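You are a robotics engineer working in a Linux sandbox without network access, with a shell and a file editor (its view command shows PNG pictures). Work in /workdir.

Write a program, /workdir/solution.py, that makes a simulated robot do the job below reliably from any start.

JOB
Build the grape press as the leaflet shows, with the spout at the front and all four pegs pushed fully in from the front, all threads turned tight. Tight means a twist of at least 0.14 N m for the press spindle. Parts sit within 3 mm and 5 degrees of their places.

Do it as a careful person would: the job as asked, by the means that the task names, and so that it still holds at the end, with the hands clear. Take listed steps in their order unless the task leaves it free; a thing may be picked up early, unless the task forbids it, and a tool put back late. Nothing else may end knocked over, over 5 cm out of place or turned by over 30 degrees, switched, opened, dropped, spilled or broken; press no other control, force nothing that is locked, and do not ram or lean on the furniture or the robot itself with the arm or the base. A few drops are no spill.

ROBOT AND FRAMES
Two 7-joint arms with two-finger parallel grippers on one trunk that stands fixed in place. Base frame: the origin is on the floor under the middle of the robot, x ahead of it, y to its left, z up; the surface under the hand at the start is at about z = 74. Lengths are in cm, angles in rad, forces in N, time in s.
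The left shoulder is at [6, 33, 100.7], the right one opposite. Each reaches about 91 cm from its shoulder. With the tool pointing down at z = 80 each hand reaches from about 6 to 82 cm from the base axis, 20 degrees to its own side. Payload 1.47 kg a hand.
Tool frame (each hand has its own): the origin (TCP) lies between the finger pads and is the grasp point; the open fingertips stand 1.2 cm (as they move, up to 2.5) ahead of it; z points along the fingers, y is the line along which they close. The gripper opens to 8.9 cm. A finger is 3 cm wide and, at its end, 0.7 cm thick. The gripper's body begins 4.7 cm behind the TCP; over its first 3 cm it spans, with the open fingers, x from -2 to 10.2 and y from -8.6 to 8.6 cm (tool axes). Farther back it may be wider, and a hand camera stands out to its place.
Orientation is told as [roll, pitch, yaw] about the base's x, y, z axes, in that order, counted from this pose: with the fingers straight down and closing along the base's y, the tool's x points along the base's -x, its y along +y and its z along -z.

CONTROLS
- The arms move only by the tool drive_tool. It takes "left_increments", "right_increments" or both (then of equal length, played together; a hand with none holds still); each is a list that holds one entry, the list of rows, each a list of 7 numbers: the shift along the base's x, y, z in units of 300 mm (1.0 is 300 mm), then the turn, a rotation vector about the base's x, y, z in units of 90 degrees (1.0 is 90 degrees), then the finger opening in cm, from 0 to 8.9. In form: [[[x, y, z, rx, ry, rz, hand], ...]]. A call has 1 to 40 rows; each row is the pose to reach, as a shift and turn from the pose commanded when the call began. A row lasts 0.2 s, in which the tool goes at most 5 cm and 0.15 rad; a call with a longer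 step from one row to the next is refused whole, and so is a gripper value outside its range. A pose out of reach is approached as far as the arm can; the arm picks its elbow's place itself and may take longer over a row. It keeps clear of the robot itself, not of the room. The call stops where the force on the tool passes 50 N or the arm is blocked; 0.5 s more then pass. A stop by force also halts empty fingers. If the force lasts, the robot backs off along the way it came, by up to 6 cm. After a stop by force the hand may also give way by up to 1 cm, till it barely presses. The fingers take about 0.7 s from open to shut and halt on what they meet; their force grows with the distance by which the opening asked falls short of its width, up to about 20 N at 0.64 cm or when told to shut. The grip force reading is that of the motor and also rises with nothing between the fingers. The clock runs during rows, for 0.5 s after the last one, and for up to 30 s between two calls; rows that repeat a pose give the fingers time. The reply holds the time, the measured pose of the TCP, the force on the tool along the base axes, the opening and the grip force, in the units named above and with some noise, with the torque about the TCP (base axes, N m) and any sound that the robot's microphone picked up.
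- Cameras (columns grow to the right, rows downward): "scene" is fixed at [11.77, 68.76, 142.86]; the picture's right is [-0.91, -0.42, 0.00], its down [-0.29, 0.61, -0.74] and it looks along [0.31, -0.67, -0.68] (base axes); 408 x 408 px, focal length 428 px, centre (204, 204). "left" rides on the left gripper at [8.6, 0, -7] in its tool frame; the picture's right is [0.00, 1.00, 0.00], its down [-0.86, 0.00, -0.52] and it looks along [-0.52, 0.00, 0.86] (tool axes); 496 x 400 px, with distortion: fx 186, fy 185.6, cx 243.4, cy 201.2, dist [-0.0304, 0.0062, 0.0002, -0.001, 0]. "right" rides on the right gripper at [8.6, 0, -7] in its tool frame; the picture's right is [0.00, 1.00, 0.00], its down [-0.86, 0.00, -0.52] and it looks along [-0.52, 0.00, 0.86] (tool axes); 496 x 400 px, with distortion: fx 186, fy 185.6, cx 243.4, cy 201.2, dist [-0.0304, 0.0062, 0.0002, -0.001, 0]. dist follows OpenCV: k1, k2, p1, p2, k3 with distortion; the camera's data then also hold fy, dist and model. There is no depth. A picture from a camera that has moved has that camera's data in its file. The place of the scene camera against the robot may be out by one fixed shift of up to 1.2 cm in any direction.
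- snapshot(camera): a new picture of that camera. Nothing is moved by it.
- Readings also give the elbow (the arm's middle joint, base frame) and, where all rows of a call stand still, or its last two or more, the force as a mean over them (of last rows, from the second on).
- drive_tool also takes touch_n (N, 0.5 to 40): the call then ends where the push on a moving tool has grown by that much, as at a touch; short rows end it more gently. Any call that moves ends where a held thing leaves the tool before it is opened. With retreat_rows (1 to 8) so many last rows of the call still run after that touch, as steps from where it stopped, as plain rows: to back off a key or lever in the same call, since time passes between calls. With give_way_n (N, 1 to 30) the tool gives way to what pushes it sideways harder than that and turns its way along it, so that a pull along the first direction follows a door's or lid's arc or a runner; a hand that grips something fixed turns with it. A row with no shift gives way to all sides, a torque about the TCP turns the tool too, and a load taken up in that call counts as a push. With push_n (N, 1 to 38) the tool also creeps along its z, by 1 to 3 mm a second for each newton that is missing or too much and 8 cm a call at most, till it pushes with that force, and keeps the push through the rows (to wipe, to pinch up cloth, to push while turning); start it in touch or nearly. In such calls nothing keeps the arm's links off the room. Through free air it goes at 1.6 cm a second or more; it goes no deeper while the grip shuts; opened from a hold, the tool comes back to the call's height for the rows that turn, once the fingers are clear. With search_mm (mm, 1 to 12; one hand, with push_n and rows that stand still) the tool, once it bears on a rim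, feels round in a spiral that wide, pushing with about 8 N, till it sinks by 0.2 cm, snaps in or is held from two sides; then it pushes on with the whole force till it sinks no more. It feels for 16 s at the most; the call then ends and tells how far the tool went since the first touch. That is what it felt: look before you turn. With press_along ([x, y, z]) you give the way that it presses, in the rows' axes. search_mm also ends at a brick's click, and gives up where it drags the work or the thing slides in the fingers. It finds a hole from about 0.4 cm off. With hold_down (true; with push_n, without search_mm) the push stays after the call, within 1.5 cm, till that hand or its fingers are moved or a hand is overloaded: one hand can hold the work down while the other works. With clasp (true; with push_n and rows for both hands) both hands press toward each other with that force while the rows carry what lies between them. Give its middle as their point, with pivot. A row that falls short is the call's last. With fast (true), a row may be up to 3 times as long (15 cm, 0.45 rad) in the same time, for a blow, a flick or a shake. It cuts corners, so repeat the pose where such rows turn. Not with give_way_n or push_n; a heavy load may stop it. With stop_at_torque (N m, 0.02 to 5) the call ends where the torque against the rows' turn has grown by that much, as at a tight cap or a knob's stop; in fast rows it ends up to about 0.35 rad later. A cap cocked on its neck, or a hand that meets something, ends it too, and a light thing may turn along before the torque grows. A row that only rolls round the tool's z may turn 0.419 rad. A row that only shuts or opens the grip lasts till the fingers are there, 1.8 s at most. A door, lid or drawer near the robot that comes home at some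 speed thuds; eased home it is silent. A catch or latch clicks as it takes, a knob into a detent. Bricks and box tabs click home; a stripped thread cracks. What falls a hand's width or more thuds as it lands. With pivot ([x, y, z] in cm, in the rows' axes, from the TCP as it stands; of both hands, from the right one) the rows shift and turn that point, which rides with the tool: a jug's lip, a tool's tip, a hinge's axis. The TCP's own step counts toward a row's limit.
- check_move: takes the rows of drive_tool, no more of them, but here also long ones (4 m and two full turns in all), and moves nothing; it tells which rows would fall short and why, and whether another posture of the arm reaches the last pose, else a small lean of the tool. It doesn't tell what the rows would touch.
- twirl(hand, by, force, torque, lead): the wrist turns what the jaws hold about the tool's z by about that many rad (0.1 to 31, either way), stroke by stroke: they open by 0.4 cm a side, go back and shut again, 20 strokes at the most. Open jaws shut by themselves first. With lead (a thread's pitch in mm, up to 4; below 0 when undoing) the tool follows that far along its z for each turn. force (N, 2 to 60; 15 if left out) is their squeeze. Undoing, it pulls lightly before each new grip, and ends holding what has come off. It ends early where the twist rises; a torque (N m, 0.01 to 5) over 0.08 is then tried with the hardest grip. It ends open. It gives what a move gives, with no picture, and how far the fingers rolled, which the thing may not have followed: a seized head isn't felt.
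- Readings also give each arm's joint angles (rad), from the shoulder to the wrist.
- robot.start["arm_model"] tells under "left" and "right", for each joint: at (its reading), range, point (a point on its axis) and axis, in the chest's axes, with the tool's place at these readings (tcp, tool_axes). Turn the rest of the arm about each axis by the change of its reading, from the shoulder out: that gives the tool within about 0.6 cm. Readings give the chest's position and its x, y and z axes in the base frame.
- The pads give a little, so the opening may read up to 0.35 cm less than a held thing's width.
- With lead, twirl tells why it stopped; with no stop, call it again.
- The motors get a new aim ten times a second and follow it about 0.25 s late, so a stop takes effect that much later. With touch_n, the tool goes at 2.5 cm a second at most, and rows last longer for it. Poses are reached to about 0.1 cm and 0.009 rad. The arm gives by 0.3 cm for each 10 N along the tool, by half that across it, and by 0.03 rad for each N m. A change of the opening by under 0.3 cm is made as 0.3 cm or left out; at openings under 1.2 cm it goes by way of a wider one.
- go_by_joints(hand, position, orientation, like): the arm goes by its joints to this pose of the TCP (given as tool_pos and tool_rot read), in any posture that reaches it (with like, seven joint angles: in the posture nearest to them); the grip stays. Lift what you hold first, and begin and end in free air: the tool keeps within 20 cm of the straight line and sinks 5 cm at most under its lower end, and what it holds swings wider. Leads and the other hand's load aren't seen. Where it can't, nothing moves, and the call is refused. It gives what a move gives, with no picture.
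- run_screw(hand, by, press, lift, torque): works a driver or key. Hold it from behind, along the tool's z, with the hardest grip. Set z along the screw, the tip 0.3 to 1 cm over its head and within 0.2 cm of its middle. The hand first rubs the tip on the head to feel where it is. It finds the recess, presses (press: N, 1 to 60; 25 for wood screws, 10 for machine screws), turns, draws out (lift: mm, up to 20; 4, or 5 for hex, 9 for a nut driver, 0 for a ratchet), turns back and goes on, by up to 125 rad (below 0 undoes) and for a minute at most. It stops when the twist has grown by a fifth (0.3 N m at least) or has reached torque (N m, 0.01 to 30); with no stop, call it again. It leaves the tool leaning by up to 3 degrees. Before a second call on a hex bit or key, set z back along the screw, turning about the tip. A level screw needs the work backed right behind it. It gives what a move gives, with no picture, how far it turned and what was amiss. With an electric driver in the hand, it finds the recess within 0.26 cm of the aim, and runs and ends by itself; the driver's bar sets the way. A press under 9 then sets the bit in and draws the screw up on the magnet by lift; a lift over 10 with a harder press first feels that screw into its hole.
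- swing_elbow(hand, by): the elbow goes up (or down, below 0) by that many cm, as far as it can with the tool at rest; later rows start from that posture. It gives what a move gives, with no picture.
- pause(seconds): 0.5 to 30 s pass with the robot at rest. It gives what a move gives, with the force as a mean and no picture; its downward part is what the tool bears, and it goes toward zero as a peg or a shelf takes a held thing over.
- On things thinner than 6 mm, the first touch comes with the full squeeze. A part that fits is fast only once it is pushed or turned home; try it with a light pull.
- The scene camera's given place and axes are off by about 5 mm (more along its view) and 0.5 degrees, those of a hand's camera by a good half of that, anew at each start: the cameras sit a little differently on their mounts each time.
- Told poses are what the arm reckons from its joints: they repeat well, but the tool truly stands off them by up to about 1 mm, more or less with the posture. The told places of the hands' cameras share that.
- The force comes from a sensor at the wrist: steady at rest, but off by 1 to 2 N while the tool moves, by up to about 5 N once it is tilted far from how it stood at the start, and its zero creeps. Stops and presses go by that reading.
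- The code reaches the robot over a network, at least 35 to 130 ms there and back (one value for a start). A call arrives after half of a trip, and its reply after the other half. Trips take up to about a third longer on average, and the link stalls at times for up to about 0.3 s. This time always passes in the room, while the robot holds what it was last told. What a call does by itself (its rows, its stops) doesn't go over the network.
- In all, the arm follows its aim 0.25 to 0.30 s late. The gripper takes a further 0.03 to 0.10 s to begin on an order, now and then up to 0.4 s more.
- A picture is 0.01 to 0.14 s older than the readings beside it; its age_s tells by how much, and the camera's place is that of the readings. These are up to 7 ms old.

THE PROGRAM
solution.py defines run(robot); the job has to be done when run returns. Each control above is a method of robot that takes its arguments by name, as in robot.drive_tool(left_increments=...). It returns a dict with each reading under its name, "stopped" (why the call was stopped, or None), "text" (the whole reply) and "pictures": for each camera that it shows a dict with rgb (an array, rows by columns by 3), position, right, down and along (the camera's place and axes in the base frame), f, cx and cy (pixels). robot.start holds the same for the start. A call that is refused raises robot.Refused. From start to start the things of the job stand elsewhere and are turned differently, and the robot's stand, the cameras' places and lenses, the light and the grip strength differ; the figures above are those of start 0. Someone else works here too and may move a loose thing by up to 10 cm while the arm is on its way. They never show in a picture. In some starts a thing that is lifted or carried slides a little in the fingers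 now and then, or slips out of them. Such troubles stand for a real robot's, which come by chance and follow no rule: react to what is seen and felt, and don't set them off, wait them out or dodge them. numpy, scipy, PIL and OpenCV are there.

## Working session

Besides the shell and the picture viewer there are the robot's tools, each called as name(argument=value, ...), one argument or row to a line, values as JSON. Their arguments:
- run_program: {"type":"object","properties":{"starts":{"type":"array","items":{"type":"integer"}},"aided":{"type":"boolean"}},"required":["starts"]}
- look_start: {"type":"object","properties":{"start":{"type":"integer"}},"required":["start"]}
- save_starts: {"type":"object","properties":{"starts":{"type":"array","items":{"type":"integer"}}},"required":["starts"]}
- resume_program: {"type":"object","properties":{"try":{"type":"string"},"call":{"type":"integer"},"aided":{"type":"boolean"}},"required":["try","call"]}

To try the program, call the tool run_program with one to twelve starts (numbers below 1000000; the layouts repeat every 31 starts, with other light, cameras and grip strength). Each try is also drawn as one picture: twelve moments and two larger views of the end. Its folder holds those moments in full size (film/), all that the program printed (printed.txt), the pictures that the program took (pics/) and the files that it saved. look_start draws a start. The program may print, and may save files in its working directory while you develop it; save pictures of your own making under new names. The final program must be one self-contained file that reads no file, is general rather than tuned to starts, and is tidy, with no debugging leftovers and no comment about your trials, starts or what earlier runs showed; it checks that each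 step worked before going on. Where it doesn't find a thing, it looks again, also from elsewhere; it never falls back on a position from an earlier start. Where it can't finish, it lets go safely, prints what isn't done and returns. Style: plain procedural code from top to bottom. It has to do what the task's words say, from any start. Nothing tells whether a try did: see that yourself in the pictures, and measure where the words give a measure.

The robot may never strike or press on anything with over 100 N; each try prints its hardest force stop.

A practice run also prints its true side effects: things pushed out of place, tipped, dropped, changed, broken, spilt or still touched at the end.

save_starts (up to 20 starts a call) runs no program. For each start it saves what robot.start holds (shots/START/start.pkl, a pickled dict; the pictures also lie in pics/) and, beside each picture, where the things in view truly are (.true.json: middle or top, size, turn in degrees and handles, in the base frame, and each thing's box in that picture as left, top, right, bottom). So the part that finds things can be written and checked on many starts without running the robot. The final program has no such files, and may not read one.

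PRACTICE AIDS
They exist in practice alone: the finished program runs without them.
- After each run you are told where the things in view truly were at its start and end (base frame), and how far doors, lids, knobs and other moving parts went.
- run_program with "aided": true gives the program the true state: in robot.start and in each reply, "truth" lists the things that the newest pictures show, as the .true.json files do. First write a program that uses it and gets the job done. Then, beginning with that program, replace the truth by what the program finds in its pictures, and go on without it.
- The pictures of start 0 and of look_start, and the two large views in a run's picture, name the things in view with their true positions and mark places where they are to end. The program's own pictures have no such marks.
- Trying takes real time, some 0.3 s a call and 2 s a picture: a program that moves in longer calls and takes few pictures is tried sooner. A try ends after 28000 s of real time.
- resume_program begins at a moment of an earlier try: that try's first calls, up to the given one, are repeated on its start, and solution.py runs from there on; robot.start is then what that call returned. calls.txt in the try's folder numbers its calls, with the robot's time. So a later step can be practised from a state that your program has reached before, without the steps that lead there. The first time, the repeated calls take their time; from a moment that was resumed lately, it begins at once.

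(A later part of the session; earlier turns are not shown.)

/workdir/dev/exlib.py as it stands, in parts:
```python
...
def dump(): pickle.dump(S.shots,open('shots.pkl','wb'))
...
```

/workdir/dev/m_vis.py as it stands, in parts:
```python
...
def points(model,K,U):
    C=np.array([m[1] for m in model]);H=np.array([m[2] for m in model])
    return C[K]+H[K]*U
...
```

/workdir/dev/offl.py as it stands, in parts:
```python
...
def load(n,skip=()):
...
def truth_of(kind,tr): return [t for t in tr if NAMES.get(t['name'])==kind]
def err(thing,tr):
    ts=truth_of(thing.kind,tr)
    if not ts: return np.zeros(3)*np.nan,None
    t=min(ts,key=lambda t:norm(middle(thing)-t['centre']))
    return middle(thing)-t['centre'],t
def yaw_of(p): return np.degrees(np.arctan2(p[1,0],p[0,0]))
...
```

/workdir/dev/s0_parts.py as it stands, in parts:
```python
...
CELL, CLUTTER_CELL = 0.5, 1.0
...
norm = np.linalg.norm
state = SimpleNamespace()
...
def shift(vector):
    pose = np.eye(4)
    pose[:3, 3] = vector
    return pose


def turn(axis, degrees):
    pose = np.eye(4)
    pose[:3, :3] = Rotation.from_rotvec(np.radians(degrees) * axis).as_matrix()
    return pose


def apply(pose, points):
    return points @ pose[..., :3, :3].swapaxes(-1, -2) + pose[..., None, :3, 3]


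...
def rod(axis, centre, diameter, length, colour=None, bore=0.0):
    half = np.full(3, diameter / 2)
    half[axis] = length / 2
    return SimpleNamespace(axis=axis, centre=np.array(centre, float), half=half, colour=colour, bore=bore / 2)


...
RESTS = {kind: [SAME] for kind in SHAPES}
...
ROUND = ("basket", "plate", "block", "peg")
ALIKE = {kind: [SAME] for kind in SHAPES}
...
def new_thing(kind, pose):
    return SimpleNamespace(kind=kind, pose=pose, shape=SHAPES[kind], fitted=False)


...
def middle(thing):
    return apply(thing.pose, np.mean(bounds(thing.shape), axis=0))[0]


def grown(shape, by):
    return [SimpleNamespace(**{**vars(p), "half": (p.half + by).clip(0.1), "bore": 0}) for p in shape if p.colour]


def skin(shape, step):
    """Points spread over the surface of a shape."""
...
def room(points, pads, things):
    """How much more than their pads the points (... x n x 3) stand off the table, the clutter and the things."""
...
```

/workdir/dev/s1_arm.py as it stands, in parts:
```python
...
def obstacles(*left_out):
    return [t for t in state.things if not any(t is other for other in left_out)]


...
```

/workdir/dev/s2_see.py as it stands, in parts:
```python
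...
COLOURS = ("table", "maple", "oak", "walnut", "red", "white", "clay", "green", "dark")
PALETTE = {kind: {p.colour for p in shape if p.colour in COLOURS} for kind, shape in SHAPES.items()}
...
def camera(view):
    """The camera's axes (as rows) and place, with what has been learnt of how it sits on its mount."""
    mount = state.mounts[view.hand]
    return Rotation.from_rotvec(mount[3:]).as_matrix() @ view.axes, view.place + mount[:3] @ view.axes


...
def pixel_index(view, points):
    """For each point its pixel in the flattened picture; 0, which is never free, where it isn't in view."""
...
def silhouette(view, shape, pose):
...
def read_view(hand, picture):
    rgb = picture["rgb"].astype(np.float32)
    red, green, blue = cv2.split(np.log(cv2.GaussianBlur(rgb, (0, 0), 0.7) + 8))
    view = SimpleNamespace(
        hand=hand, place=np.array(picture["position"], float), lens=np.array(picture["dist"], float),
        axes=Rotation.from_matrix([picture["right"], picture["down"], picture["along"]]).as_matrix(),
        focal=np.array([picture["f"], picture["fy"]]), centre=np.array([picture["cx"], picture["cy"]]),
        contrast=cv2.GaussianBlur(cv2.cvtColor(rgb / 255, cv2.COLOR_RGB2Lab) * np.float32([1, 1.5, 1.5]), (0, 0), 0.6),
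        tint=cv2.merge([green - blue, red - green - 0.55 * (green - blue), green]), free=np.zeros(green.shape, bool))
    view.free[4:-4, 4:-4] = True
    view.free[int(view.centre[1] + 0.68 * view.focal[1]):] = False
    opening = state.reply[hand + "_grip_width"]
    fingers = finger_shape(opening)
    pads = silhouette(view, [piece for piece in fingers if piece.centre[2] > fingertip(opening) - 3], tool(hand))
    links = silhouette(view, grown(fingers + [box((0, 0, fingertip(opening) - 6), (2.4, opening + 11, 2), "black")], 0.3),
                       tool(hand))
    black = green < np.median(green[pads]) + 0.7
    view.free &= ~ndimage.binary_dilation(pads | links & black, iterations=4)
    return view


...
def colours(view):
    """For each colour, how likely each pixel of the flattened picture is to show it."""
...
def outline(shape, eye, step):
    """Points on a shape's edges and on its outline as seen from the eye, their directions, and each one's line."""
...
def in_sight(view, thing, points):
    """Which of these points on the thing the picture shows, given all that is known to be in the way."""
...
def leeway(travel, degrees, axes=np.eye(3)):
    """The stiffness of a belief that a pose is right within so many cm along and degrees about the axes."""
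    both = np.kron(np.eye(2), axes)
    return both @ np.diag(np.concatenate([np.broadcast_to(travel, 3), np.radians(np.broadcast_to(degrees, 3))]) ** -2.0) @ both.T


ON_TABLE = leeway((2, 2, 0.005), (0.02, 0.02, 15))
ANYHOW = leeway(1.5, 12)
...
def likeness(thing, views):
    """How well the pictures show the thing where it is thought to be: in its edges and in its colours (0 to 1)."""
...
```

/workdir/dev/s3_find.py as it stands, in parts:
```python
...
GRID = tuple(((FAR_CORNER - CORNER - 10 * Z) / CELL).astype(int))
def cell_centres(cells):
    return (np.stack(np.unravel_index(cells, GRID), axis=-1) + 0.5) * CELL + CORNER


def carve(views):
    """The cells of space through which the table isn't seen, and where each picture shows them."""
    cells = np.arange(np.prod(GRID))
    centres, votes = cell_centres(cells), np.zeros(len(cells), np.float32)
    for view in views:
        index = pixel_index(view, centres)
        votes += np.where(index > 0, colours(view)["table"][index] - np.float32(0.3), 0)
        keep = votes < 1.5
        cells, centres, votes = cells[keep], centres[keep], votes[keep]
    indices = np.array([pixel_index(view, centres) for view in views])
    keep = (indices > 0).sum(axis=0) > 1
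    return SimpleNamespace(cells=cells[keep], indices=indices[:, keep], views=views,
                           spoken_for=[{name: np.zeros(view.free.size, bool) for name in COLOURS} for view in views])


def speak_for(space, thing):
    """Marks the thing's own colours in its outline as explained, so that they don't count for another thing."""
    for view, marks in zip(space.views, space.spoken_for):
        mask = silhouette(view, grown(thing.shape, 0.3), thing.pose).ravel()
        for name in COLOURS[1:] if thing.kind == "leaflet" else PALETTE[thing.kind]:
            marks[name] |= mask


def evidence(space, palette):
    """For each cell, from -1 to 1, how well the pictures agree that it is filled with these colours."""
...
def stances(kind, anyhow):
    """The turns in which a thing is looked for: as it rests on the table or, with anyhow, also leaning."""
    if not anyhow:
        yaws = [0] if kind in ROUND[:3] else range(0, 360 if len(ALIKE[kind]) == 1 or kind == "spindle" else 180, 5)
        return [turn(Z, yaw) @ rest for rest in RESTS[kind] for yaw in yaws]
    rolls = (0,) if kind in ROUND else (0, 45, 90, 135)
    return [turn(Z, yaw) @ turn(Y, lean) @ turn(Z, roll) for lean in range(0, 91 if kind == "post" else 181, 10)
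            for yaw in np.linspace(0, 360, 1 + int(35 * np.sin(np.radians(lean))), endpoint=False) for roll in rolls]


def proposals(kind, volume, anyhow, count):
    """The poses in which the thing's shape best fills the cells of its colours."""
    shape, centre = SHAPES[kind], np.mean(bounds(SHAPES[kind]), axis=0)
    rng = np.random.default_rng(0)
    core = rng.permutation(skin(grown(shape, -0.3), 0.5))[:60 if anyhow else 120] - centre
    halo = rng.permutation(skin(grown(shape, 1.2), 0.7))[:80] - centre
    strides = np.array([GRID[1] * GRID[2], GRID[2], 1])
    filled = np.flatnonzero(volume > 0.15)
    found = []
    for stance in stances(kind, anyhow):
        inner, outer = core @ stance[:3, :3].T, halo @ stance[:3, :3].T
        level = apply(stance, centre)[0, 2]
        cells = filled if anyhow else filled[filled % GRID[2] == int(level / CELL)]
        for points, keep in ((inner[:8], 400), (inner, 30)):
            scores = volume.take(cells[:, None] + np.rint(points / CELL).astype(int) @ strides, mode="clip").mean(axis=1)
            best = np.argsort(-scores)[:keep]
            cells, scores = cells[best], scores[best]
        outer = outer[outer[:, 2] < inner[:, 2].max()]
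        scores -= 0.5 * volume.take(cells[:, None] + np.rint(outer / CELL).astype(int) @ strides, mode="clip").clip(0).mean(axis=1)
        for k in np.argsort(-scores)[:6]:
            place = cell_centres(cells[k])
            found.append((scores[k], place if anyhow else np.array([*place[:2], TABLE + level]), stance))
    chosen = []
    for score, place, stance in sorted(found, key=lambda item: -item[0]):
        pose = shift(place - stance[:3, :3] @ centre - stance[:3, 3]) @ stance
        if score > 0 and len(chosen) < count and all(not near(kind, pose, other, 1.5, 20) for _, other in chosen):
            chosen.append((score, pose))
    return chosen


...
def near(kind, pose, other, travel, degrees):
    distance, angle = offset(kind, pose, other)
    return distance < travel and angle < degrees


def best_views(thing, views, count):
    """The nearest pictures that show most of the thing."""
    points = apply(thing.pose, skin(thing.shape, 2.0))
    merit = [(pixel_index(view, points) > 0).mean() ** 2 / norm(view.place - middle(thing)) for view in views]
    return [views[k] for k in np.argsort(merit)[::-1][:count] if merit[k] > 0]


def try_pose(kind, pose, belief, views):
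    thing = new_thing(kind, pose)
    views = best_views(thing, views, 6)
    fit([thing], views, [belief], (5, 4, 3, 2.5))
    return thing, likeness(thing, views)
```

View /workdir/tmp/a.png

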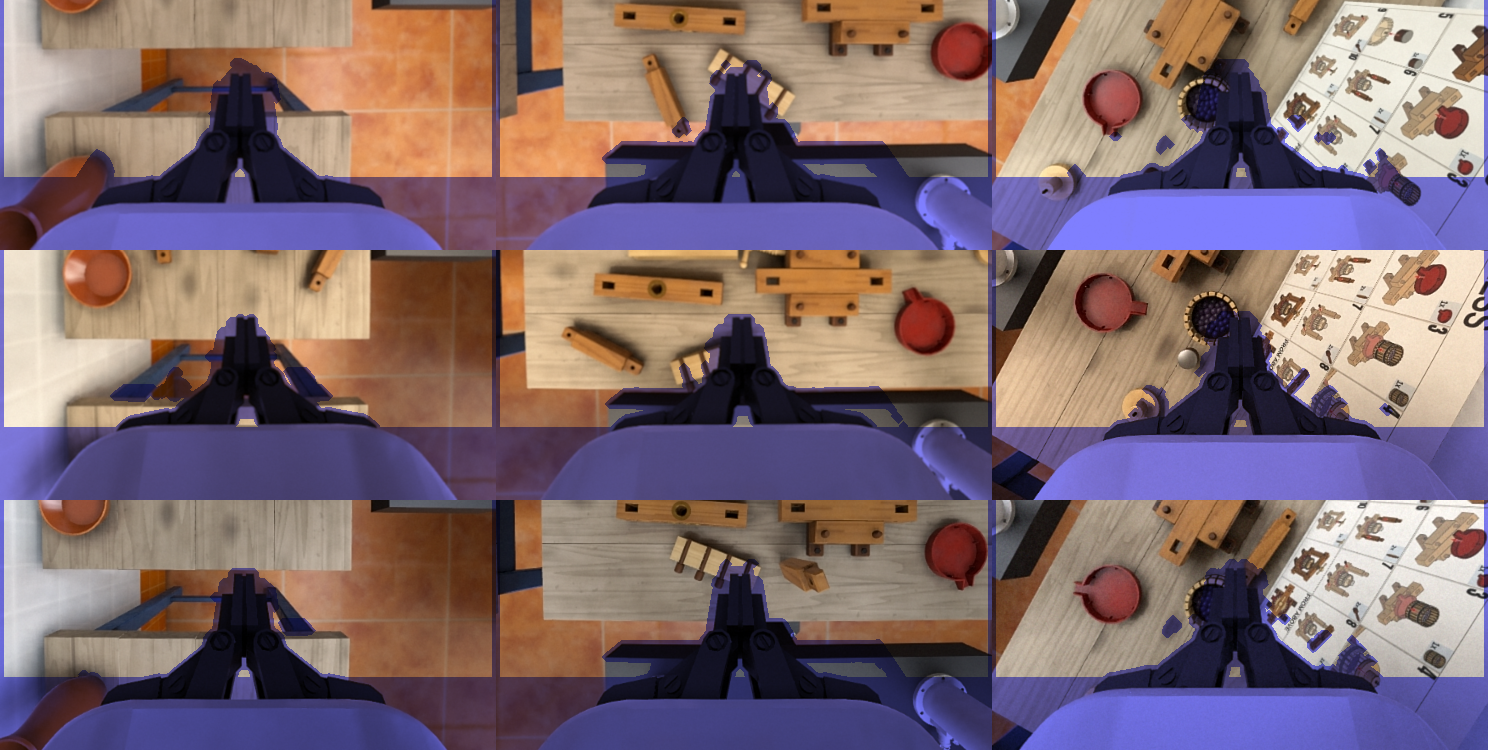

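```bash
cd /workdir && sed -i 's/black = green < np.median(green\[pads\]) + 0.7/black = red < np.median(red[pads]) + 0.6/' dev/s2_see.py && python3 - <<'EOF'
s=open('dev/s3_find.py').read()
old=s[s.index('def carve(views):'):s.index('def speak_for')]
new='''def table_top(views):
    """The outline of the table that the robot stands at."""
    spots = cell_centres(np.arange(0, np.prod(GRID), GRID[2])) - CELL / 2 * Z
    indices = [pixel_index(view, spots) for view in views]
    votes = sum(np.where(index > 0, colours(view)["table"][index] - np.float32(0.5), 0) for view, index in zip(views, indices))
    patches = ndimage.label(ndimage.binary_opening(votes.reshape(GRID[:2]) > 0.3, iterations=3))[0].ravel()
    central = (patches > 0) & (np.abs(spots[:, :2] - (55, 0)) < (20, 50)).all(axis=1)
    return cv2.convexHull(spots[np.isin(patches, patches[central]), :2].astype(np.float32))


def over_table(spots):
    """How far these spots are inside the table's outline."""
    corners = state.table[:, 0]
    sides = np.roll(corners, -1, axis=0) - corners
    inward = sides[:, ::-1] * (-1, 1) / norm(sides, axis=1)[:, None]
    return (spots[..., :2] @ inward.T - (corners * inward).sum(axis=1)).min(axis=-1)


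def carve(views):
    """The cells of space over the table through which it isn't seen, and where each picture shows them."""
    columns = np.arange(0, np.prod(GRID), GRID[2])
    cells = (columns[over_table(cell_centres(columns)) > -3, None] + np.arange(GRID[2])).ravel()
    centres, votes = cell_centres(cells), np.zeros(len(cells), np.float32)
    for view in views:
        index = pixel_index(view, centres)
        votes += np.where(index > 0, colours(view)["table"][index] - np.float32(0.3), 0)
        keep = votes < 1.5
        cells, centres, votes = cells[keep], centres[keep], votes[keep]
    indices = np.array([pixel_index(view, centres) for view in views])
    keep = (indices > 0).sum(axis=0) > 1
    return SimpleNamespace(cells=cells[keep], indices=indices[:, keep], views=views,
                           spoken_for=[{name: np.zeros(view.free.size, bool) for name in COLOURS} for view in views])


'''
s=s.replace(old,new)
s=s.replace('''        yaws = [0] if kind in ROUND[:3] else range(0, 360 if len(ALIKE[kind]) == 1 or kind == "spindle" else 180, 5)
        return [turn(Z, yaw) @ rest for rest in RESTS[kind] for yaw in yaws]''','''        widest = {"basket": 0, "plate": 0, "block": 0, "leaflet": 30, "base": 90, "beam": 90, "post": 90}.get(kind, 180)
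        return [turn(Z, yaw) @ rest for rest in RESTS[kind] for yaw in range(-widest, widest + 1, 5)]''')
s=s.replace('''    core = rng.permutation(skin(grown(shape, -0.3), 0.5))[:60 if anyhow else 120] - centre
''','''    core = [rng.permutation(skin([piece], 0.4)) for piece in grown(shape, -0.3)]
    shares = np.sqrt([len(points) for points in core])
    core = rng.permutation(np.vstack([points[:int(100 * share / shares.sum())] for points, share in zip(core, shares)])) - centre
''')
s+='''

def merit(thing, views):
    edges, tints = likeness(thing, views)
    clash = -min(room(apply(thing.pose, skin(thing.shape, 1.0)), 0, obstacles(thing), clutter=False), 0)
    return edges * np.sqrt(tints) - 0.2 * max(0, clash - 0.4)
'''
open('dev/s3_find.py','w').write(s)
EOF
cat > dev/t2.py <<'EOF'
exec(open('/workdir/dev/offl.py').read())
state.clutter=np.full((2,2,2),9.0)
for n in map(int,sys.argv[1:]):
    V,tr=load(n);t=time.time();state.table=table_top(V);sp=carve(V);print('layout',n,'carve',round(time.time()-t,1),len(sp.cells),state.table[:,0].min(0),state.table[:,0].max(0))
    for kind in ("leaflet","base","beam","post holder","peg holder","pan","basket","plate","block","post","post","spindle"):
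        t=time.time();vol=evidence(sp,PALETTE[kind]);t1=time.time()
        pr=proposals(kind,vol,False,6);k0=len(pr)
        res=[try_pose(kind,p,ON_TABLE,V) for s,p in pr]
        if kind in('post','spindle'):
            pr2=proposals(kind,vol,True,6);pr+=pr2
            res+=[try_pose(kind,p,ANYHOW,V) for s,p in pr2]
        m=[l[0]*np.sqrt(l[1]) for th,l in res]
        o=np.argsort(m)[::-1]
        for i in o[:1]:
            th,l=res[i];e,tt=err(th,tr)
            others=[m[j] for j in o[1:] if not near(kind,res[j][0].pose,th.pose,1,10)]
            print('  %-12s #%d%s %.2f edge %.2f col %.2f m %.2f next %.2f'%(kind,i,'*' if i>=k0 else ' ',pr[i][0],*l,m[i],others[0] if others else 0),middle(th),'yaw %.0f'%yaw_of(th.pose),tt and (tt['yaw'],tt['tilt']),'err',e,'%.1fs'%(time.time()-t))
        if res:
            best=res[o[0]][0];state.things.append(best);speak_for(sp,best)
EOF
python3 dev/t2.py 0 6 > tmp/o1.txt & python3 dev/t2.py 25 18 > tmp/o2.txt; wait; cat tmp/o1.txt tmp/o2.txt
```

```text
layout 0 carve 23.2 847804 [ 25.25 -79.75] [95.75 56.25]
  base         #0  0.66 edge 0.46 col 0.79 m 0.41 next 0.13 [ 50.07 -11.93  77.5 ] yaw 0 None err [nan nan nan] 1.1s
  beam         #0  0.64 edge 0.52 col 0.64 m 0.42 next 0.18 [48.37 27.78 75.9 ] yaw -3 (86.0, 0) err [0.17 0.28 0.  ] 0.7s
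  post holder  #0  0.86 edge 0.64 col 0.90 m 0.61 next 0.44 [59.59 17.35 75.9 ] yaw 0 (-90.0, 0) err [ 0.09  0.35 -0.  ] 0.6s
  peg holder   #0  0.53 edge 0.65 col 0.62 m 0.51 next 0.42 [34.79 12.23 75.3 ] yaw 148 (-122.0, 0) err [ 0.19 -0.17 -0.  ] 0.5s
  pan          #0  0.88 edge 0.55 col 0.50 m 0.39 next 0.32 [ 41.92 -36.76  75.  ] yaw 110 (21.0, 0) err [ 0.22  0.14 -0.  ] 0.6s
  basket       #0  0.21 edge 0.41 col 0.41 m 0.26 next 0.00 [ 60.07 -24.38  77.75] yaw -1 (-32.0, 0) err [-0.03  0.02  0.05] 0.3s
  plate        #0  0.72 edge 0.50 col 0.75 m 0.44 next 0.00 [ 39.06 -60.07  76.1 ] yaw -1 (-150.0, 0) err [ 0.06  0.23 -0.  ] 0.3s
  block        #0  0.73 edge 0.22 col 0.91 m 0.21 next 0.15 [ 77.37 -11.67  75.2 ] yaw -0 (-55.0, 0) err [19.67 36.33 -0.  ] 0.3s
  post         #8* 0.72 edge 0.63 col 0.76 m 0.55 next 0.46 [68.63  6.8  75.05] yaw 1 (179.0, 90) err [ 0.23  0.2  -0.55] 1.6s
  post         #7* 0.41 edge 0.51 col 0.52 m 0.36 next 0.36 [31.41 31.29 75.78] yaw 110 (-67.0, 90) err [-0.09  0.09  0.18] 1.5s
  spindle      #6* 0.73 edge 0.43 col 0.75 m 0.38 next 0.34 [69.53 21.8  78.92] yaw 2 (92.0, 0) err [-0.07  0.4   0.12] 1.6s
layout 6 carve 18.5 901535 [ 25.25 -64.75] [95.75 70.25]
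  leaflet      #5  0.00 edge 0.46 col 0.76 m 0.40 next 0.21 [80.8   6.62 87.21] yaw 4 (-87.0, 0) err [-2.8  -0.08 -0.09] 0.7s
  base         #0  0.64 edge 0.40 col 0.77 m 0.35 next 0.10 [49.99  3.   77.5 ] yaw -0 None err [nan nan nan] 1.6s
  beam         #0  0.51 edge 0.52 col 0.55 m 0.38 next 0.16 [47.42 48.73 75.9 ] yaw 88 (178.0, 0) err [-0.28 -0.27 -0.  ] 0.7s
  post holder  #0  0.84 edge 0.52 col 0.73 m 0.44 next 0.35 [59.01 31.9  75.9 ] yaw 0 (-90.0, 0) err [-0.49 -0.1  -0.  ] 0.7s
  peg holder   #0  0.59 edge 0.55 col 0.63 m 0.43 next 0.35 [37.18 21.46 75.3 ] yaw -20 (-110.0, 0) err [ 0.08  0.06 -0.  ] 0.6s
  pan          #0  0.88 edge 0.43 col 0.62 m 0.34 next 0.29 [ 38.72 -13.18  75.  ] yaw 5 (-82.0, 0) err [ 0.22  0.32 -0.  ] 0.6s
  basket       #0  0.24 edge 0.58 col 0.34 m 0.34 next 0.00 [ 49.65 -31.27  77.75] yaw 0 (-147.0, 0) err [-0.05 -0.07  0.05] 0.4s
  plate        #0  0.69 edge 0.62 col 0.73 m 0.53 next 0.00 [ 34.83 -29.89  76.1 ] yaw -2 (-66.0, 0) err [-0.17  0.01  0.  ] 0.4s
  block        #0  0.49 edge 0.05 col 0.94 m 0.05 next 0.03 [88.56 72.31 75.2 ] yaw 0 (-99.0, 0) err [ 16.46 111.21   0.  ] 0.4s
  post         #9* 0.45 edge 0.44 col 0.74 m 0.38 next 0.33 [62.45  4.18 78.23] yaw -14 (113.0, 65) err [-0.05  0.28 -0.67] 1.5s
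  post         #7* 0.48 edge 0.45 col 0.54 m 0.33 next 0.25 [48.07 37.53 83.11] yaw -17 (-108.0, 0) err [-0.13 -0.17 -0.59] 1.4s
  spindle      #8* 0.34 edge 0.48 col 0.65 m 0.39 next 0.38 [61.47 -8.63 74.91] yaw -1 (121.0, 84) err [ 0.17 -0.03 -0.39] 1.7s
layout 25 carve 23.8 902717 [ 24.75 -74.75] [95.75 60.75]
  leaflet      #0  0.03 edge 0.20 col 0.59 m 0.15 next 0.00 [80.37 -2.58 87.21] yaw 29 (-87.0, 0) err [-3.53 -0.28 -0.09] 0.3s
  base         #0  0.64 edge 0.38 col 0.77 m 0.33 next 0.13 [50.01 -6.95 77.5 ] yaw 0 None err [nan nan nan] 1.2s
  beam         #0  0.53 edge 0.36 col 0.66 m 0.29 next 0.17 [47.22 30.02 75.9 ] yaw 6 (-87.0, 0) err [0.32 0.52 0.  ] 0.7s
  post holder  #0  0.55 edge 0.43 col 0.62 m 0.34 next 0.27 [59.19 22.28 75.9 ] yaw 0 (-90.0, 0) err [-0.31  0.28 -0.  ] 0.7s
  peg holder   #0  0.47 edge 0.57 col 0.56 m 0.43 next 0.41 [30.99 20.53 75.3 ] yaw -8 (-98.0, 0) err [ 0.19 -0.37 -0.  ] 0.5s
  pan          #0  0.87 edge 0.49 col 0.46 m 0.33 next 0.26 [ 37.75 -27.5   75.  ] yaw 55 (-34.0, 0) err [ 0.35 -0.2  -0.  ] 0.6s
  basket       #0  0.26 edge 0.37 col 0.42 m 0.24 next 0.00 [ 47.64 -46.31  77.75] yaw -2 (-110.0, 0) err [ 0.24 -0.11  0.05] 0.3s
  plate        #0  0.76 edge 0.46 col 0.83 m 0.42 next 0.00 [ 73.86 -39.67  76.1 ] yaw 2 (103.0, 0) err [-0.14 -0.17  0.  ] 0.2s
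  block        #0  0.62 edge 0.24 col 0.69 m 0.20 next 0.00 [ 76.55 -22.09  75.2 ] yaw -1 (-117.0, 0) err [20.05  2.41  0.  ] 0.3s
  post         #0  0.39 edge 0.60 col 0.66 m 0.49 next 0.42 [65.06  8.37 75.6 ] yaw 51 (157.0, 90) err [-0.24  0.17 -0.  ] 1.7s
  post         #8* 0.58 edge 0.50 col 0.71 m 0.42 next 0.31 [60.74 23.18 79.33] yaw -57 (91.0, 90) err [-0.36  0.38 -0.07] 1.6s
  spindle      #9* 0.31 edge 0.40 col 0.65 m 0.33 next 0.30 [65.1  -6.42 75.04] yaw -149 (-148.0, 84) err [ 0.1  -0.02 -0.26] 1.6s
layout 18 carve 20.0 1028596 [ 19.75 -69.75] [91.75 65.25]
  leaflet      #3  0.17 edge 0.39 col 0.62 m 0.31 next 0.17 [23.12 18.2  87.21] yaw 0 (-88.0, 0) err [-53.88  21.8   -0.09] 0.6s
  base         #0  0.54 edge 0.47 col 0.70 m 0.39 next 0.13 [45.01 -1.83 77.5 ] yaw -0 None err [nan nan nan] 1.2s
  beam         #0  0.59 edge 0.50 col 0.62 m 0.40 next 0.18 [43.61 32.43 75.9 ] yaw -4 (-95.0, 0) err [ 0.11 -0.07 -0.  ] 0.6s
  post holder  #0  0.83 edge 0.53 col 0.84 m 0.49 next 0.35 [54.51 26.82 75.9 ] yaw 0 (-90.0, 0) err [ 0.01 -0.18 -0.  ] 0.7s
  peg holder   #0  0.39 edge 0.58 col 0.55 m 0.43 next 0.35 [27.96 20.15 75.3 ] yaw 17 (-73.0, 0) err [ 0.16 -0.35 -0.  ] 0.6s
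  pan          #0  0.85 edge 0.40 col 0.47 m 0.27 next 0.27 [ 36.72 -26.99  75.  ] yaw -160 (110.0, 0) err [0.42 0.21 0.  ] 0.7s
  basket       #0  0.21 edge 0.48 col 0.47 m 0.33 next 0.00 [ 58.25 -18.1   77.75] yaw -1 (-80.0, 0) err [ 0.25 -0.3   0.05] 0.4s
  plate        #0  0.70 edge 0.51 col 0.81 m 0.46 next 0.00 [ 53.17 -44.9   76.1 ] yaw -8 (-75.0, 0) err [-0.53 -0.3  -0.  ] 0.3s
  block        #1  0.65 edge 0.16 col 0.89 m 0.15 next 0.14 [69.23  6.23 75.2 ] yaw 0 (-163.0, 0) err [11.63 35.23 -0.  ] 0.4s
  post         #9* 0.54 edge 0.49 col 0.73 m 0.42 next 0.40 [68.12 38.93 75.2 ] yaw -4 (6.0, 90) err [-0.18  0.03 -0.4 ] 1.8s
  post         #8* 0.23 edge 0.58 col 0.48 m 0.40 next 0.37 [29.52 45.96 75.02] yaw 130 (153.0, 90) err [-0.28  0.06 -0.58] 1.6s
  spindle      #6* 0.41 edge 0.41 col 0.63 m 0.32 next 0.31 [52.82  9.68 75.38] yaw -167 (167.0, 87) err [-0.18  0.08 -0.12] 1.7s
```

```bash
cd /workdir && cat > dev/label.py <<'EOF'
# truth-assisted detection + calibration; caches poses and mounts
exec(open('/workdir/dev/offl.py').read())
state.clutter=np.full((2,2,2),9.0)
for n in map(int,sys.argv[1:]):
    V,tr=load(n);state.table=table_top(V);sp=carve(V);bel=[]
    t=truth_of('leaflet',tr)[0]
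    th=new_thing('leaflet',shift((*t['centre'][:2],74))@turn(Z,t['yaw']+90)@shift((-9.65,0,0))@RESTS['leaflet'][0]);state.things.append(th);speak_for(sp,th);bel.append(leeway((2,2,.005),(3,3,15)))
    for kind in ("base","beam","post holder","peg holder","pan","basket","plate","block","post","post","spindle"):
        if kind=='block':
            th=new_thing(kind,shift((*truth_of(kind,tr)[0]['centre'][:2],74)));state.things.append(th);bel.append(ON_TABLE);continue
        vol=evidence(sp,PALETTE[kind])
        res=[try_pose(kind,p,ON_TABLE,V)+(ON_TABLE,) for s,p in proposals(kind,vol,False,6)]
        if kind in('post','spindle'): res+=[try_pose(kind,p,ANYHOW,V)+(ANYHOW,) for s,p in proposals(kind,vol,True,6)]
        th,l,b=max(res,key=lambda r:r[1][0]*np.sqrt(r[1][1]))
        state.things.append(th);speak_for(sp,th);bel.append(b)
    for t in truth_of('peg',tr):
        p=shift(t['centre'])@turn(Z,t['yaw']+90)@turn(Y,90)@shift((0,0,-1.6));state.things.append(new_thing('peg',p));bel.append(leeway(.3,3))
    t0=time.time()
    fit(state.things,V,bel,(5,4,3,3,2.5,2.5,2,2),True)
    print('layout',n,'%.1fs'%(time.time()-t0),{h:np.r_[m[:3],np.degrees(m[3:])] for h,m in state.mounts.items()})
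    for th in state.things:
        e,tt=err(th,tr);l=likeness(th,best_views(th,V,6))
        print('  %-12s edge %.2f col %.2f'%(th.kind,*l),middle(th),'yaw %.1f'%yaw_of(th.pose),tt and (tt['yaw'],tt['tilt']),'err',e)
    pickle.dump(([(t.kind,t.pose) for t in state.things],state.mounts,state.table),open(f'/workdir/data/fit{n}.pkl','wb'))
EOF
export OMP_NUM_THREADS=1 OPENBLAS_NUM_THREADS=1; python3 dev/label.py 0 1 4 6 7 9 > tmp/o1.txt & OMP_NUM_THREADS=1 OPENBLAS_NUM_THREADS=1 python3 dev/label.py 12 16 18 21 25 30 > tmp/o2.txt; wait; head -34 tmp/o1.txt; grep layout tmp/o1.txt tmp/o2.txt
```

```text
layout 0 3.1s {'left': array([ 0.22,  0.07,  0.09, -0.2 , -0.01, -0.12]), 'right': array([-0.16, -0.03, -0.4 ,  0.03,  0.14, -0.29])}
  leaflet      edge 0.95 col 0.76 [ 82.87 -11.28  87.21] yaw -2.0 (-92.0, 0) err [-2.03  0.12 -0.09]
  base         edge 0.68 col 0.78 [ 50.08 -11.91  77.5 ] yaw -0.1 None err [nan nan nan]
  beam         edge 0.81 col 0.61 [48.33 27.62 75.9 ] yaw -3.5 (86.0, 0) err [0.13 0.12 0.  ]
  post holder  edge 0.89 col 0.89 [59.6  17.11 75.9 ] yaw 0.1 (-90.0, 0) err [0.1  0.11 0.  ]
  peg holder   edge 0.85 col 0.68 [34.69 12.5  75.3 ] yaw 147.7 (-122.0, 0) err [ 0.09  0.1  -0.  ]
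  pan          edge 0.75 col 0.58 [ 41.81 -36.74  75.  ] yaw 110.3 (21.0, 0) err [ 0.11  0.16 -0.  ]
  basket       edge 0.57 col 0.42 [ 60.16 -24.25  77.75] yaw 1.4 (-32.0, 0) err [0.06 0.15 0.05]
  plate        edge 0.70 col 0.76 [ 39.05 -60.24  76.1 ] yaw -1.6 (-150.0, 0) err [ 0.05  0.06 -0.  ]
  block        edge 0.68 col 0.56 [ 57.75 -47.91  75.2 ] yaw -0.0 (-55.0, 0) err [ 0.05  0.09 -0.  ]
  post         edge 0.82 col 0.75 [68.52  6.71 75.47] yaw 0.7 (179.0, 90) err [ 0.12  0.11 -0.13]
  post         edge 0.66 col 0.51 [31.5  31.3  75.59] yaw 12.0 (-67.0, 90) err [-0.    0.1  -0.01]
  spindle      edge 0.46 col 0.78 [69.73 21.6  78.69] yaw 1.1 (92.0, 0) err [ 0.13  0.2  -0.11]
  peg          edge 0.75 col 0.32 [37.53 18.86 76.44] yaw -32.6 (-122.0, 90) err [ 0.13  0.16 -0.06]
  peg          edge 0.76 col 0.35 [32.63 11.06 76.48] yaw -32.5 (-122.0, 90) err [ 0.13  0.16 -0.02]
  peg          edge 0.78 col 0.35 [35.07 14.96 76.48] yaw -32.7 (-122.0, 90) err [ 0.07  0.16 -0.02]
  peg          edge 0.70 col 0.36 [30.17  7.17 76.5 ] yaw -32.9 (-122.0, 90) err [ 0.07  0.17 -0.  ]
layout 1 3.1s {'left': array([ 0.03, -0.19,  0.46,  0.28,  0.05,  0.16]), 'right': array([-0.02,  0.1 , -0.44,  0.31,  0.08, -0.16])}
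  leaflet      edge 0.92 col 0.77 [74.47 -6.71 87.21] yaw 1.9 (-88.0, 0) err [-2.23 -0.21 -0.09]
  base         edge 0.64 col 0.74 [44.99 -2.15 77.5 ] yaw -0.1 None err [nan nan nan]
  beam         edge 0.79 col 0.55 [54.75 46.41 75.9 ] yaw 85.5 (-4.0, 0) err [ 0.05 -0.19  0.  ]
  post holder  edge 0.81 col 0.90 [54.53 26.82 75.9 ] yaw -0.2 (-90.0, 0) err [ 0.03 -0.18  0.  ]
  peg holder   edge 0.84 col 0.65 [30.58 25.7  75.3 ] yaw -25.2 (-115.0, 0) err [-0.02 -0.1   0.  ]
  pan          edge 0.64 col 0.50 [ 32.58 -23.48  75.  ] yaw -77.5 (-168.0, 0) err [ 0.18 -0.18 -0.  ]
  basket       edge 0.67 col 0.37 [ 50.83 -22.7   77.75] yaw -1.7 (75.0, 0) err [-0.07 -0.1   0.05]
  plate        edge 0.73 col 0.76 [ 41.18 -43.77  76.1 ] yaw -8.0 (27.0, 0) err [-0.12 -0.17  0.  ]
  block        edge 0.76 col 0.58 [ 56.97 -36.27  75.2 ] yaw 0.4 (47.0, 0) err [-0.03 -0.07 -0.  ]
  post         edge 0.72 col 0.71 [66.86 26.06 75.52] yaw -9.6 (-8.0, 90) err [ 0.16 -0.24 -0.08]
  post         edge 0.75 col 0.63 [57.1  -8.54 75.6 ] yaw -44.1 (165.0, 90) err [-0.1  -0.14 -0.  ]
  spindle      edge 0.47 col 0.65 [49.78  7.11 78.63] yaw 125.6 (36.0, 0) err [-0.02 -0.39 -0.17]
  peg          edge 0.68 col 0.30 [32.63 32.36 76.42] yaw -25.2 (-115.0, 90) err [ 0.03 -0.04 -0.08]
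  peg          edge 0.70 col 0.29 [28.72 24.03 76.45] yaw -25.4 (-115.0, 90) err [ 0.02 -0.07 -0.05]
  peg          edge 0.68 col 0.30 [30.66 28.19 76.43] yaw -24.6 (-115.0, 90) err [ 0.06 -0.11 -0.07]
  peg          edge 0.68 col 0.26 [26.76 19.86 76.44] yaw -23.6 (-115.0, 90) err [ 0.06 -0.04 -0.06]
tmp/o1.txt:layout 0 3.1s {'left': array([ 0.22,  0.07,  0.09, -0.2 , -0.01, -0.12]), 'right': array([-0.16, -0.03, -0.4 ,  0.03,  0.14, -0.29])}
tmp/o1.txt:layout 1 3.1s {'left': array([ 0.03, -0.19,  0.46,  0.28,  0.05,  0.16]), 'right': array([-0.02,  0.1 , -0.44,  0.31,  0.08, -0.16])}
tmp/o1.txt:layout 4 3.2s {'left': array([ 0.38,  0.14, -0.05,  0.29,  0.07,  0.02]), 'right': array([ 0.61,  0.23, -0.43,  0.23, -0.06, -0.42])}
tmp/o1.txt:layout 6 3.1s {'left': array([ 0.26,  0.04, -0.74, -0.17,  0.14, -0.03]), 'right': array([-0.11,  0.09,  0.02,  0.07, -0.02,  0.08])}
tmp/o1.txt:layout 7 3.2s {'left': array([-0.31,  0.15, -0.01, -0.29, -0.08,  0.4 ]), 'right': array([ 0.12, -0.26, -0.64, -0.2 ,  0.13,  0.09])}
tmp/o1.txt:layout 9 3.1s {'left': array([-0.07, -0.05, -0.04, -0.04, -0.28,  0.2 ]), 'right': array([ 0.08,  0.23, -0.03,  0.01,  0.03,  0.03])}
tmp/o2.txt:layout 12 3.0s {'left': array([-0.12,  0.18, -0.08,  0.08, -0.04, -0.05]), 'right': array([ 0.12, -0.2 ,  0.17,  0.33, -0.08,  0.14])}
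tmp/o2.txt:layout 16 3.1s {'left': array([ 0.17,  0.08,  0.66, -0.04,  0.23,  0.31]), 'right': array([-0.14,  0.03, -0.47,  0.15,  0.02,  0.33])}
tmp/o2.txt:layout 18 3.2s {'left': array([-0.1 ,  0.37, -0.5 , -0.05, -0.24, -0.23]), 'right': array([-0.15,  0.34, -0.05,  0.18,  0.08,  0.04])}
tmp/o2.txt:layout 21 3.2s {'left': array([ 0.06,  0.28,  0.12, -0.29, -0.01, -0.24]), 'right': array([-0.16,  0.14, -0.  , -0.2 , -0.07,  0.15])}
tmp/o2.txt:layout 25 3.1s {'left': array([ 0.53, -0.33,  0.55, -0.45,  0.19, -0.08]), 'right': array([-0.16,  0.28, -0.31,  0.  , -0.08, -0.28])}
tmp/o2.txt:layout 30 3.0s {'left': array([ 0.27, -0.3 , -0.03,  0.29,  0.06, -0.02]), 'right': array([-0.03, -0.35, -0.1 ,  0.19,  0.12, -0.11])}
```

```bash
cd /workdir && cat >> dev/offl.py <<'EOF'
LAYOUTS=(0,1,4,6,7,9,12,16,18,21,25,30)
def load_fit(n):
    V,tr=load(n);ths,state.mounts,state.table=pickle.load(open(f'/workdir/data/fit{n}.pkl','rb'))
    state.things=[new_thing(k,p) for k,p in ths];return V,tr
EOF
cat > dev/gather.py <<'EOF'
exec(open('/workdir/dev/offl.py').read())
rng=np.random.default_rng(0);D={}
SIZE['x']=12
for n in LAYOUTS:
    V,tr=load_fit(n)
    for t in tr:
        if t['name']=='clay dish': state.things.append(SimpleNamespace(kind='x',pose=shift(t['centre']),shape=[rod(2,(0,0,0),10,3,'clay')]))
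        if t['name']=='porch pitcher': state.things.append(SimpleNamespace(kind='x',pose=shift(t['centre']),shape=[rod(2,(0,0,-2),6,8,'green')]))
    tb=[]
    for v in V:
        tint=v.tint.reshape(-1,3)-state.tints[v.hand];eye=camera(v)[1]
        sp=np.c_[rng.uniform((20,-70),(80,70),(3000,2)),np.full(3000,74.02)];sp=sp[over_table(sp)>2]
        m=np.zeros(v.free.shape,bool)
        for th in state.things: m|=silhouette(v,grown(th.shape,.3 if th.kind!='x' else 6),th.pose)
        i=pixel_index(v,sp);i=i[(i>0)&~m.ravel()[i]];D.setdefault('table',[]).append(np.c_[tint[i],np.full(len(i),n)]);tb.append(np.median(tint[i],axis=0))
        for th in state.things:
            if norm(middle(th)-eye)>60: continue
            for pc in th.shape:
                if pc.colour is None: continue
                p=skin([pc],.4 if th.kind!='leaflet' else 1.5)
                inner=(np.abs(np.abs(p-pc.centre)-pc.half)<.3).sum(1)<2
                if th.kind not in('peg','pan'): p=p[inner]
                name=th.kind+':'+pc.colour if th.kind in('basket','peg','block','spindle') else pc.colour
                if th.kind=='block': 
                    top=p[:,2]>2.39;parts=((p[top&(norm(p[:,:2],axis=1)<1.6)],'block:top'),(p[~top],'block:side'))
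                elif th.kind=='basket':
                    top=p[:,2]>7.3;parts=((p[~top],'basket:side'),)
                else: parts=((p,name),)
                for p,name in parts:
                    p=apply(th.pose,p)
                    if not len(p): continue
                    i=pixel_index(v,p[in_sight(v,th,p)]);i=np.unique(i[i>0]);D.setdefault(name,[]).append(np.c_[tint[i],np.full(len(i),n)])
    tb=np.array(tb);print(n,'per-view table tint sd',np.nanstd(tb,axis=0),'tints',state.tints)
D={k:np.vstack(v) for k,v in D.items()};pickle.dump(D,open('/workdir/data/pix.pkl','wb'))
for k,v in D.items(): print(k,len(v),np.percentile(v[:,:3],[10,50,90],axis=0).T.round(2).tolist())
EOF
OMP_NUM_THREADS=1 python3 dev/gather.py 2>&1 | grep -v Warn; python3 -c "import matplotlib; print(matplotlib.__version__)"
```

```text
0 per-view table tint sd [0.   0.   0.04] tints {'left': array([0.17, 0.04, 5.07]), 'right': array([0.16, 0.01, 5.06])}
1 per-view table tint sd [0.   0.   0.05] tints {'left': array([0.14, 0.04, 4.99]), 'right': array([0.15, 0.01, 5.06])}
4 per-view table tint sd [0.   0.   0.05] tints {'left': array([0.18, 0.02, 4.77]), 'right': array([ 0.17, -0.03,  4.91])}
6 per-view table tint sd [0.   0.   0.06] tints {'left': array([0.21, 0.04, 4.73]), 'right': array([0.18, 0.02, 4.98])}
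7 per-view table tint sd [0.   0.   0.05] tints {'left': array([0.17, 0.07, 4.82]), 'right': array([0.18, 0.03, 4.96])}
9 per-view table tint sd [0.   0.   0.04] tints {'left': array([0.11, 0.02, 4.94]), 'right': array([0.12, 0.03, 4.96])}
12 per-view table tint sd [0.   0.   0.05] tints {'left': array([0.17, 0.05, 4.94]), 'right': array([0.17, 0.02, 5.  ])}
16 per-view table tint sd [0.   0.   0.04] tints {'left': array([0.2 , 0.01, 4.94]), 'right': array([ 0.19, -0.01,  5.04])}
18 per-view table tint sd [0.   0.   0.05] tints {'left': array([0.25, 0.02, 5.12]), 'right': array([0.23, 0.05, 5.06])}
21 per-view table tint sd [0.   0.   0.05] tints {'left': array([0.22, 0.06, 4.89]), 'right': array([0.23, 0.04, 4.88])}
25 per-view table tint sd [0.   0.   0.06] tints {'left': array([0.16, 0.03, 4.96]), 'right': array([ 0.15, -0.  ,  4.88])}
30 per-view table tint sd [0.   0.   0.05] tints {'left': array([0.12, 0.05, 4.88]), 'right': array([0.15, 0.04, 5.  ])}
table 201468 [[-0.02, 0.0, 0.02], [-0.01, -0.0, 0.01], [-0.22, 0.03, 0.16]]
oak 500610 [[0.24, 0.39, 0.48], [0.02, 0.05, 0.09], [-0.77, -0.3, -0.15]]
maple 324803 [[0.14, 0.2, 0.26], [-0.04, -0.03, -0.0], [-0.47, 0.1, 0.24]]
spindle:maple 43433 [[0.12, 0.18, 0.24], [-0.03, -0.02, 0.01], [-0.5, -0.04, 0.21]]
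peg:walnut 61736 [[0.05, 0.18, 0.29], [0.01, 0.07, 0.16], [-0.95, -0.6, -0.19]]
clay 41682 [[0.11, 0.2, 0.46], [0.25, 0.37, 0.39], [-0.85, -0.59, -0.35]]
white 29636 [[-0.13, -0.11, 0.03], [-0.03, -0.02, 0.07], [-0.35, 0.37, 0.49]]
walnut 40679 [[0.06, 0.2, 0.42], [0.07, 0.13, 0.18], [-1.63, -1.01, -0.61]]
basket:side 67613 [[0.09, 0.19, 0.33], [-0.03, -0.01, 0.02], [-1.2, -0.55, -0.14]]
red 51839 [[-0.09, -0.01, 0.06], [0.17, 0.45, 0.85], [-1.45, -0.88, -0.38]]
steel 94 [[0.21, 0.31, 0.44], [-0.07, -0.04, -0.01], [-0.97, -0.69, -0.42]]
block:top 6736 [[-0.12, -0.09, -0.06], [-0.03, -0.01, 0.01], [-0.3, -0.09, 0.07]]
block:side 8571 [[-0.07, 0.03, 0.24], [-0.01, 0.05, 0.14], [-1.22, -0.63, -0.12]]
green 31992 [[0.26, 0.35, 0.39], [-0.79, -0.72, -0.59], [-0.45, -0.26, -0.1]]Traceback (most recent call last):
  File "<string>", line 1, in <module>
    import matplotlib; print(matplotlib.__version__)
    ^^^^^^^^^^^^^^^^^
ModuleNotFoundError: No module named 'matplotlib'
```

```bash
cd /workdir && cat > dev/scat.py <<'EOF'
import pickle,numpy as np,cv2
D=pickle.load(open('/workdir/data/pix.pkl','rb'));rng=np.random.default_rng(0)
C={'table':(128,128,128),'oak':(0,140,255),'maple':(0,255,255),'spindle:maple':(100,200,200),'peg:walnut':(255,0,0),'walnut':(255,255,0),'clay':(255,0,255),'white':(255,255,255),'red':(0,0,255),'block:top':(0,255,0),'block:side':(0,120,0)}
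R=[(-.25,.6),(-.1,.45),(-1.9,.7)];ims=[]
P=np.vstack([np.c_[D[k][rng.choice(len(D[k]),2500),:3],np.tile(c,(2500,1))] for k,c in C.items()]);P=rng.permutation(P)
for a,b in((0,1),(0,2),(1,2)):
    im=np.zeros((600,600,3),np.uint8)
    x=((P[:,a]-R[a][0])/(R[a][1]-R[a][0])*599).astype(int).clip(0,599);y=599-((P[:,b]-R[b][0])/(R[b][1]-R[b][0])*599).astype(int).clip(0,599)
    im[y,x]=P[:,3:]
    for t in np.arange(-2,1,.1).round(1):
        if R[a][0]<t<R[a][1]: cv2.putText(im,str(t),(int((t-R[a][0])/(R[a][1]-R[a][0])*599)-10,595),0,.35,(255,255,255))
        if R[b][0]<t<R[b][1]: cv2.putText(im,str(t),(0,603-int((t-R[b][0])/(R[b][1]-R[b][0])*599)),0,.35,(255,255,255))
    ims.append(im)
for i,(k,c) in enumerate(C.items()): cv2.putText(ims[0],k,(470,15+14*i),0,.45,c)
cv2.imwrite('/workdir/tmp/a.png',np.hstack(ims))
EOF
python3 dev/scat.py
```

```text
(no output)
```

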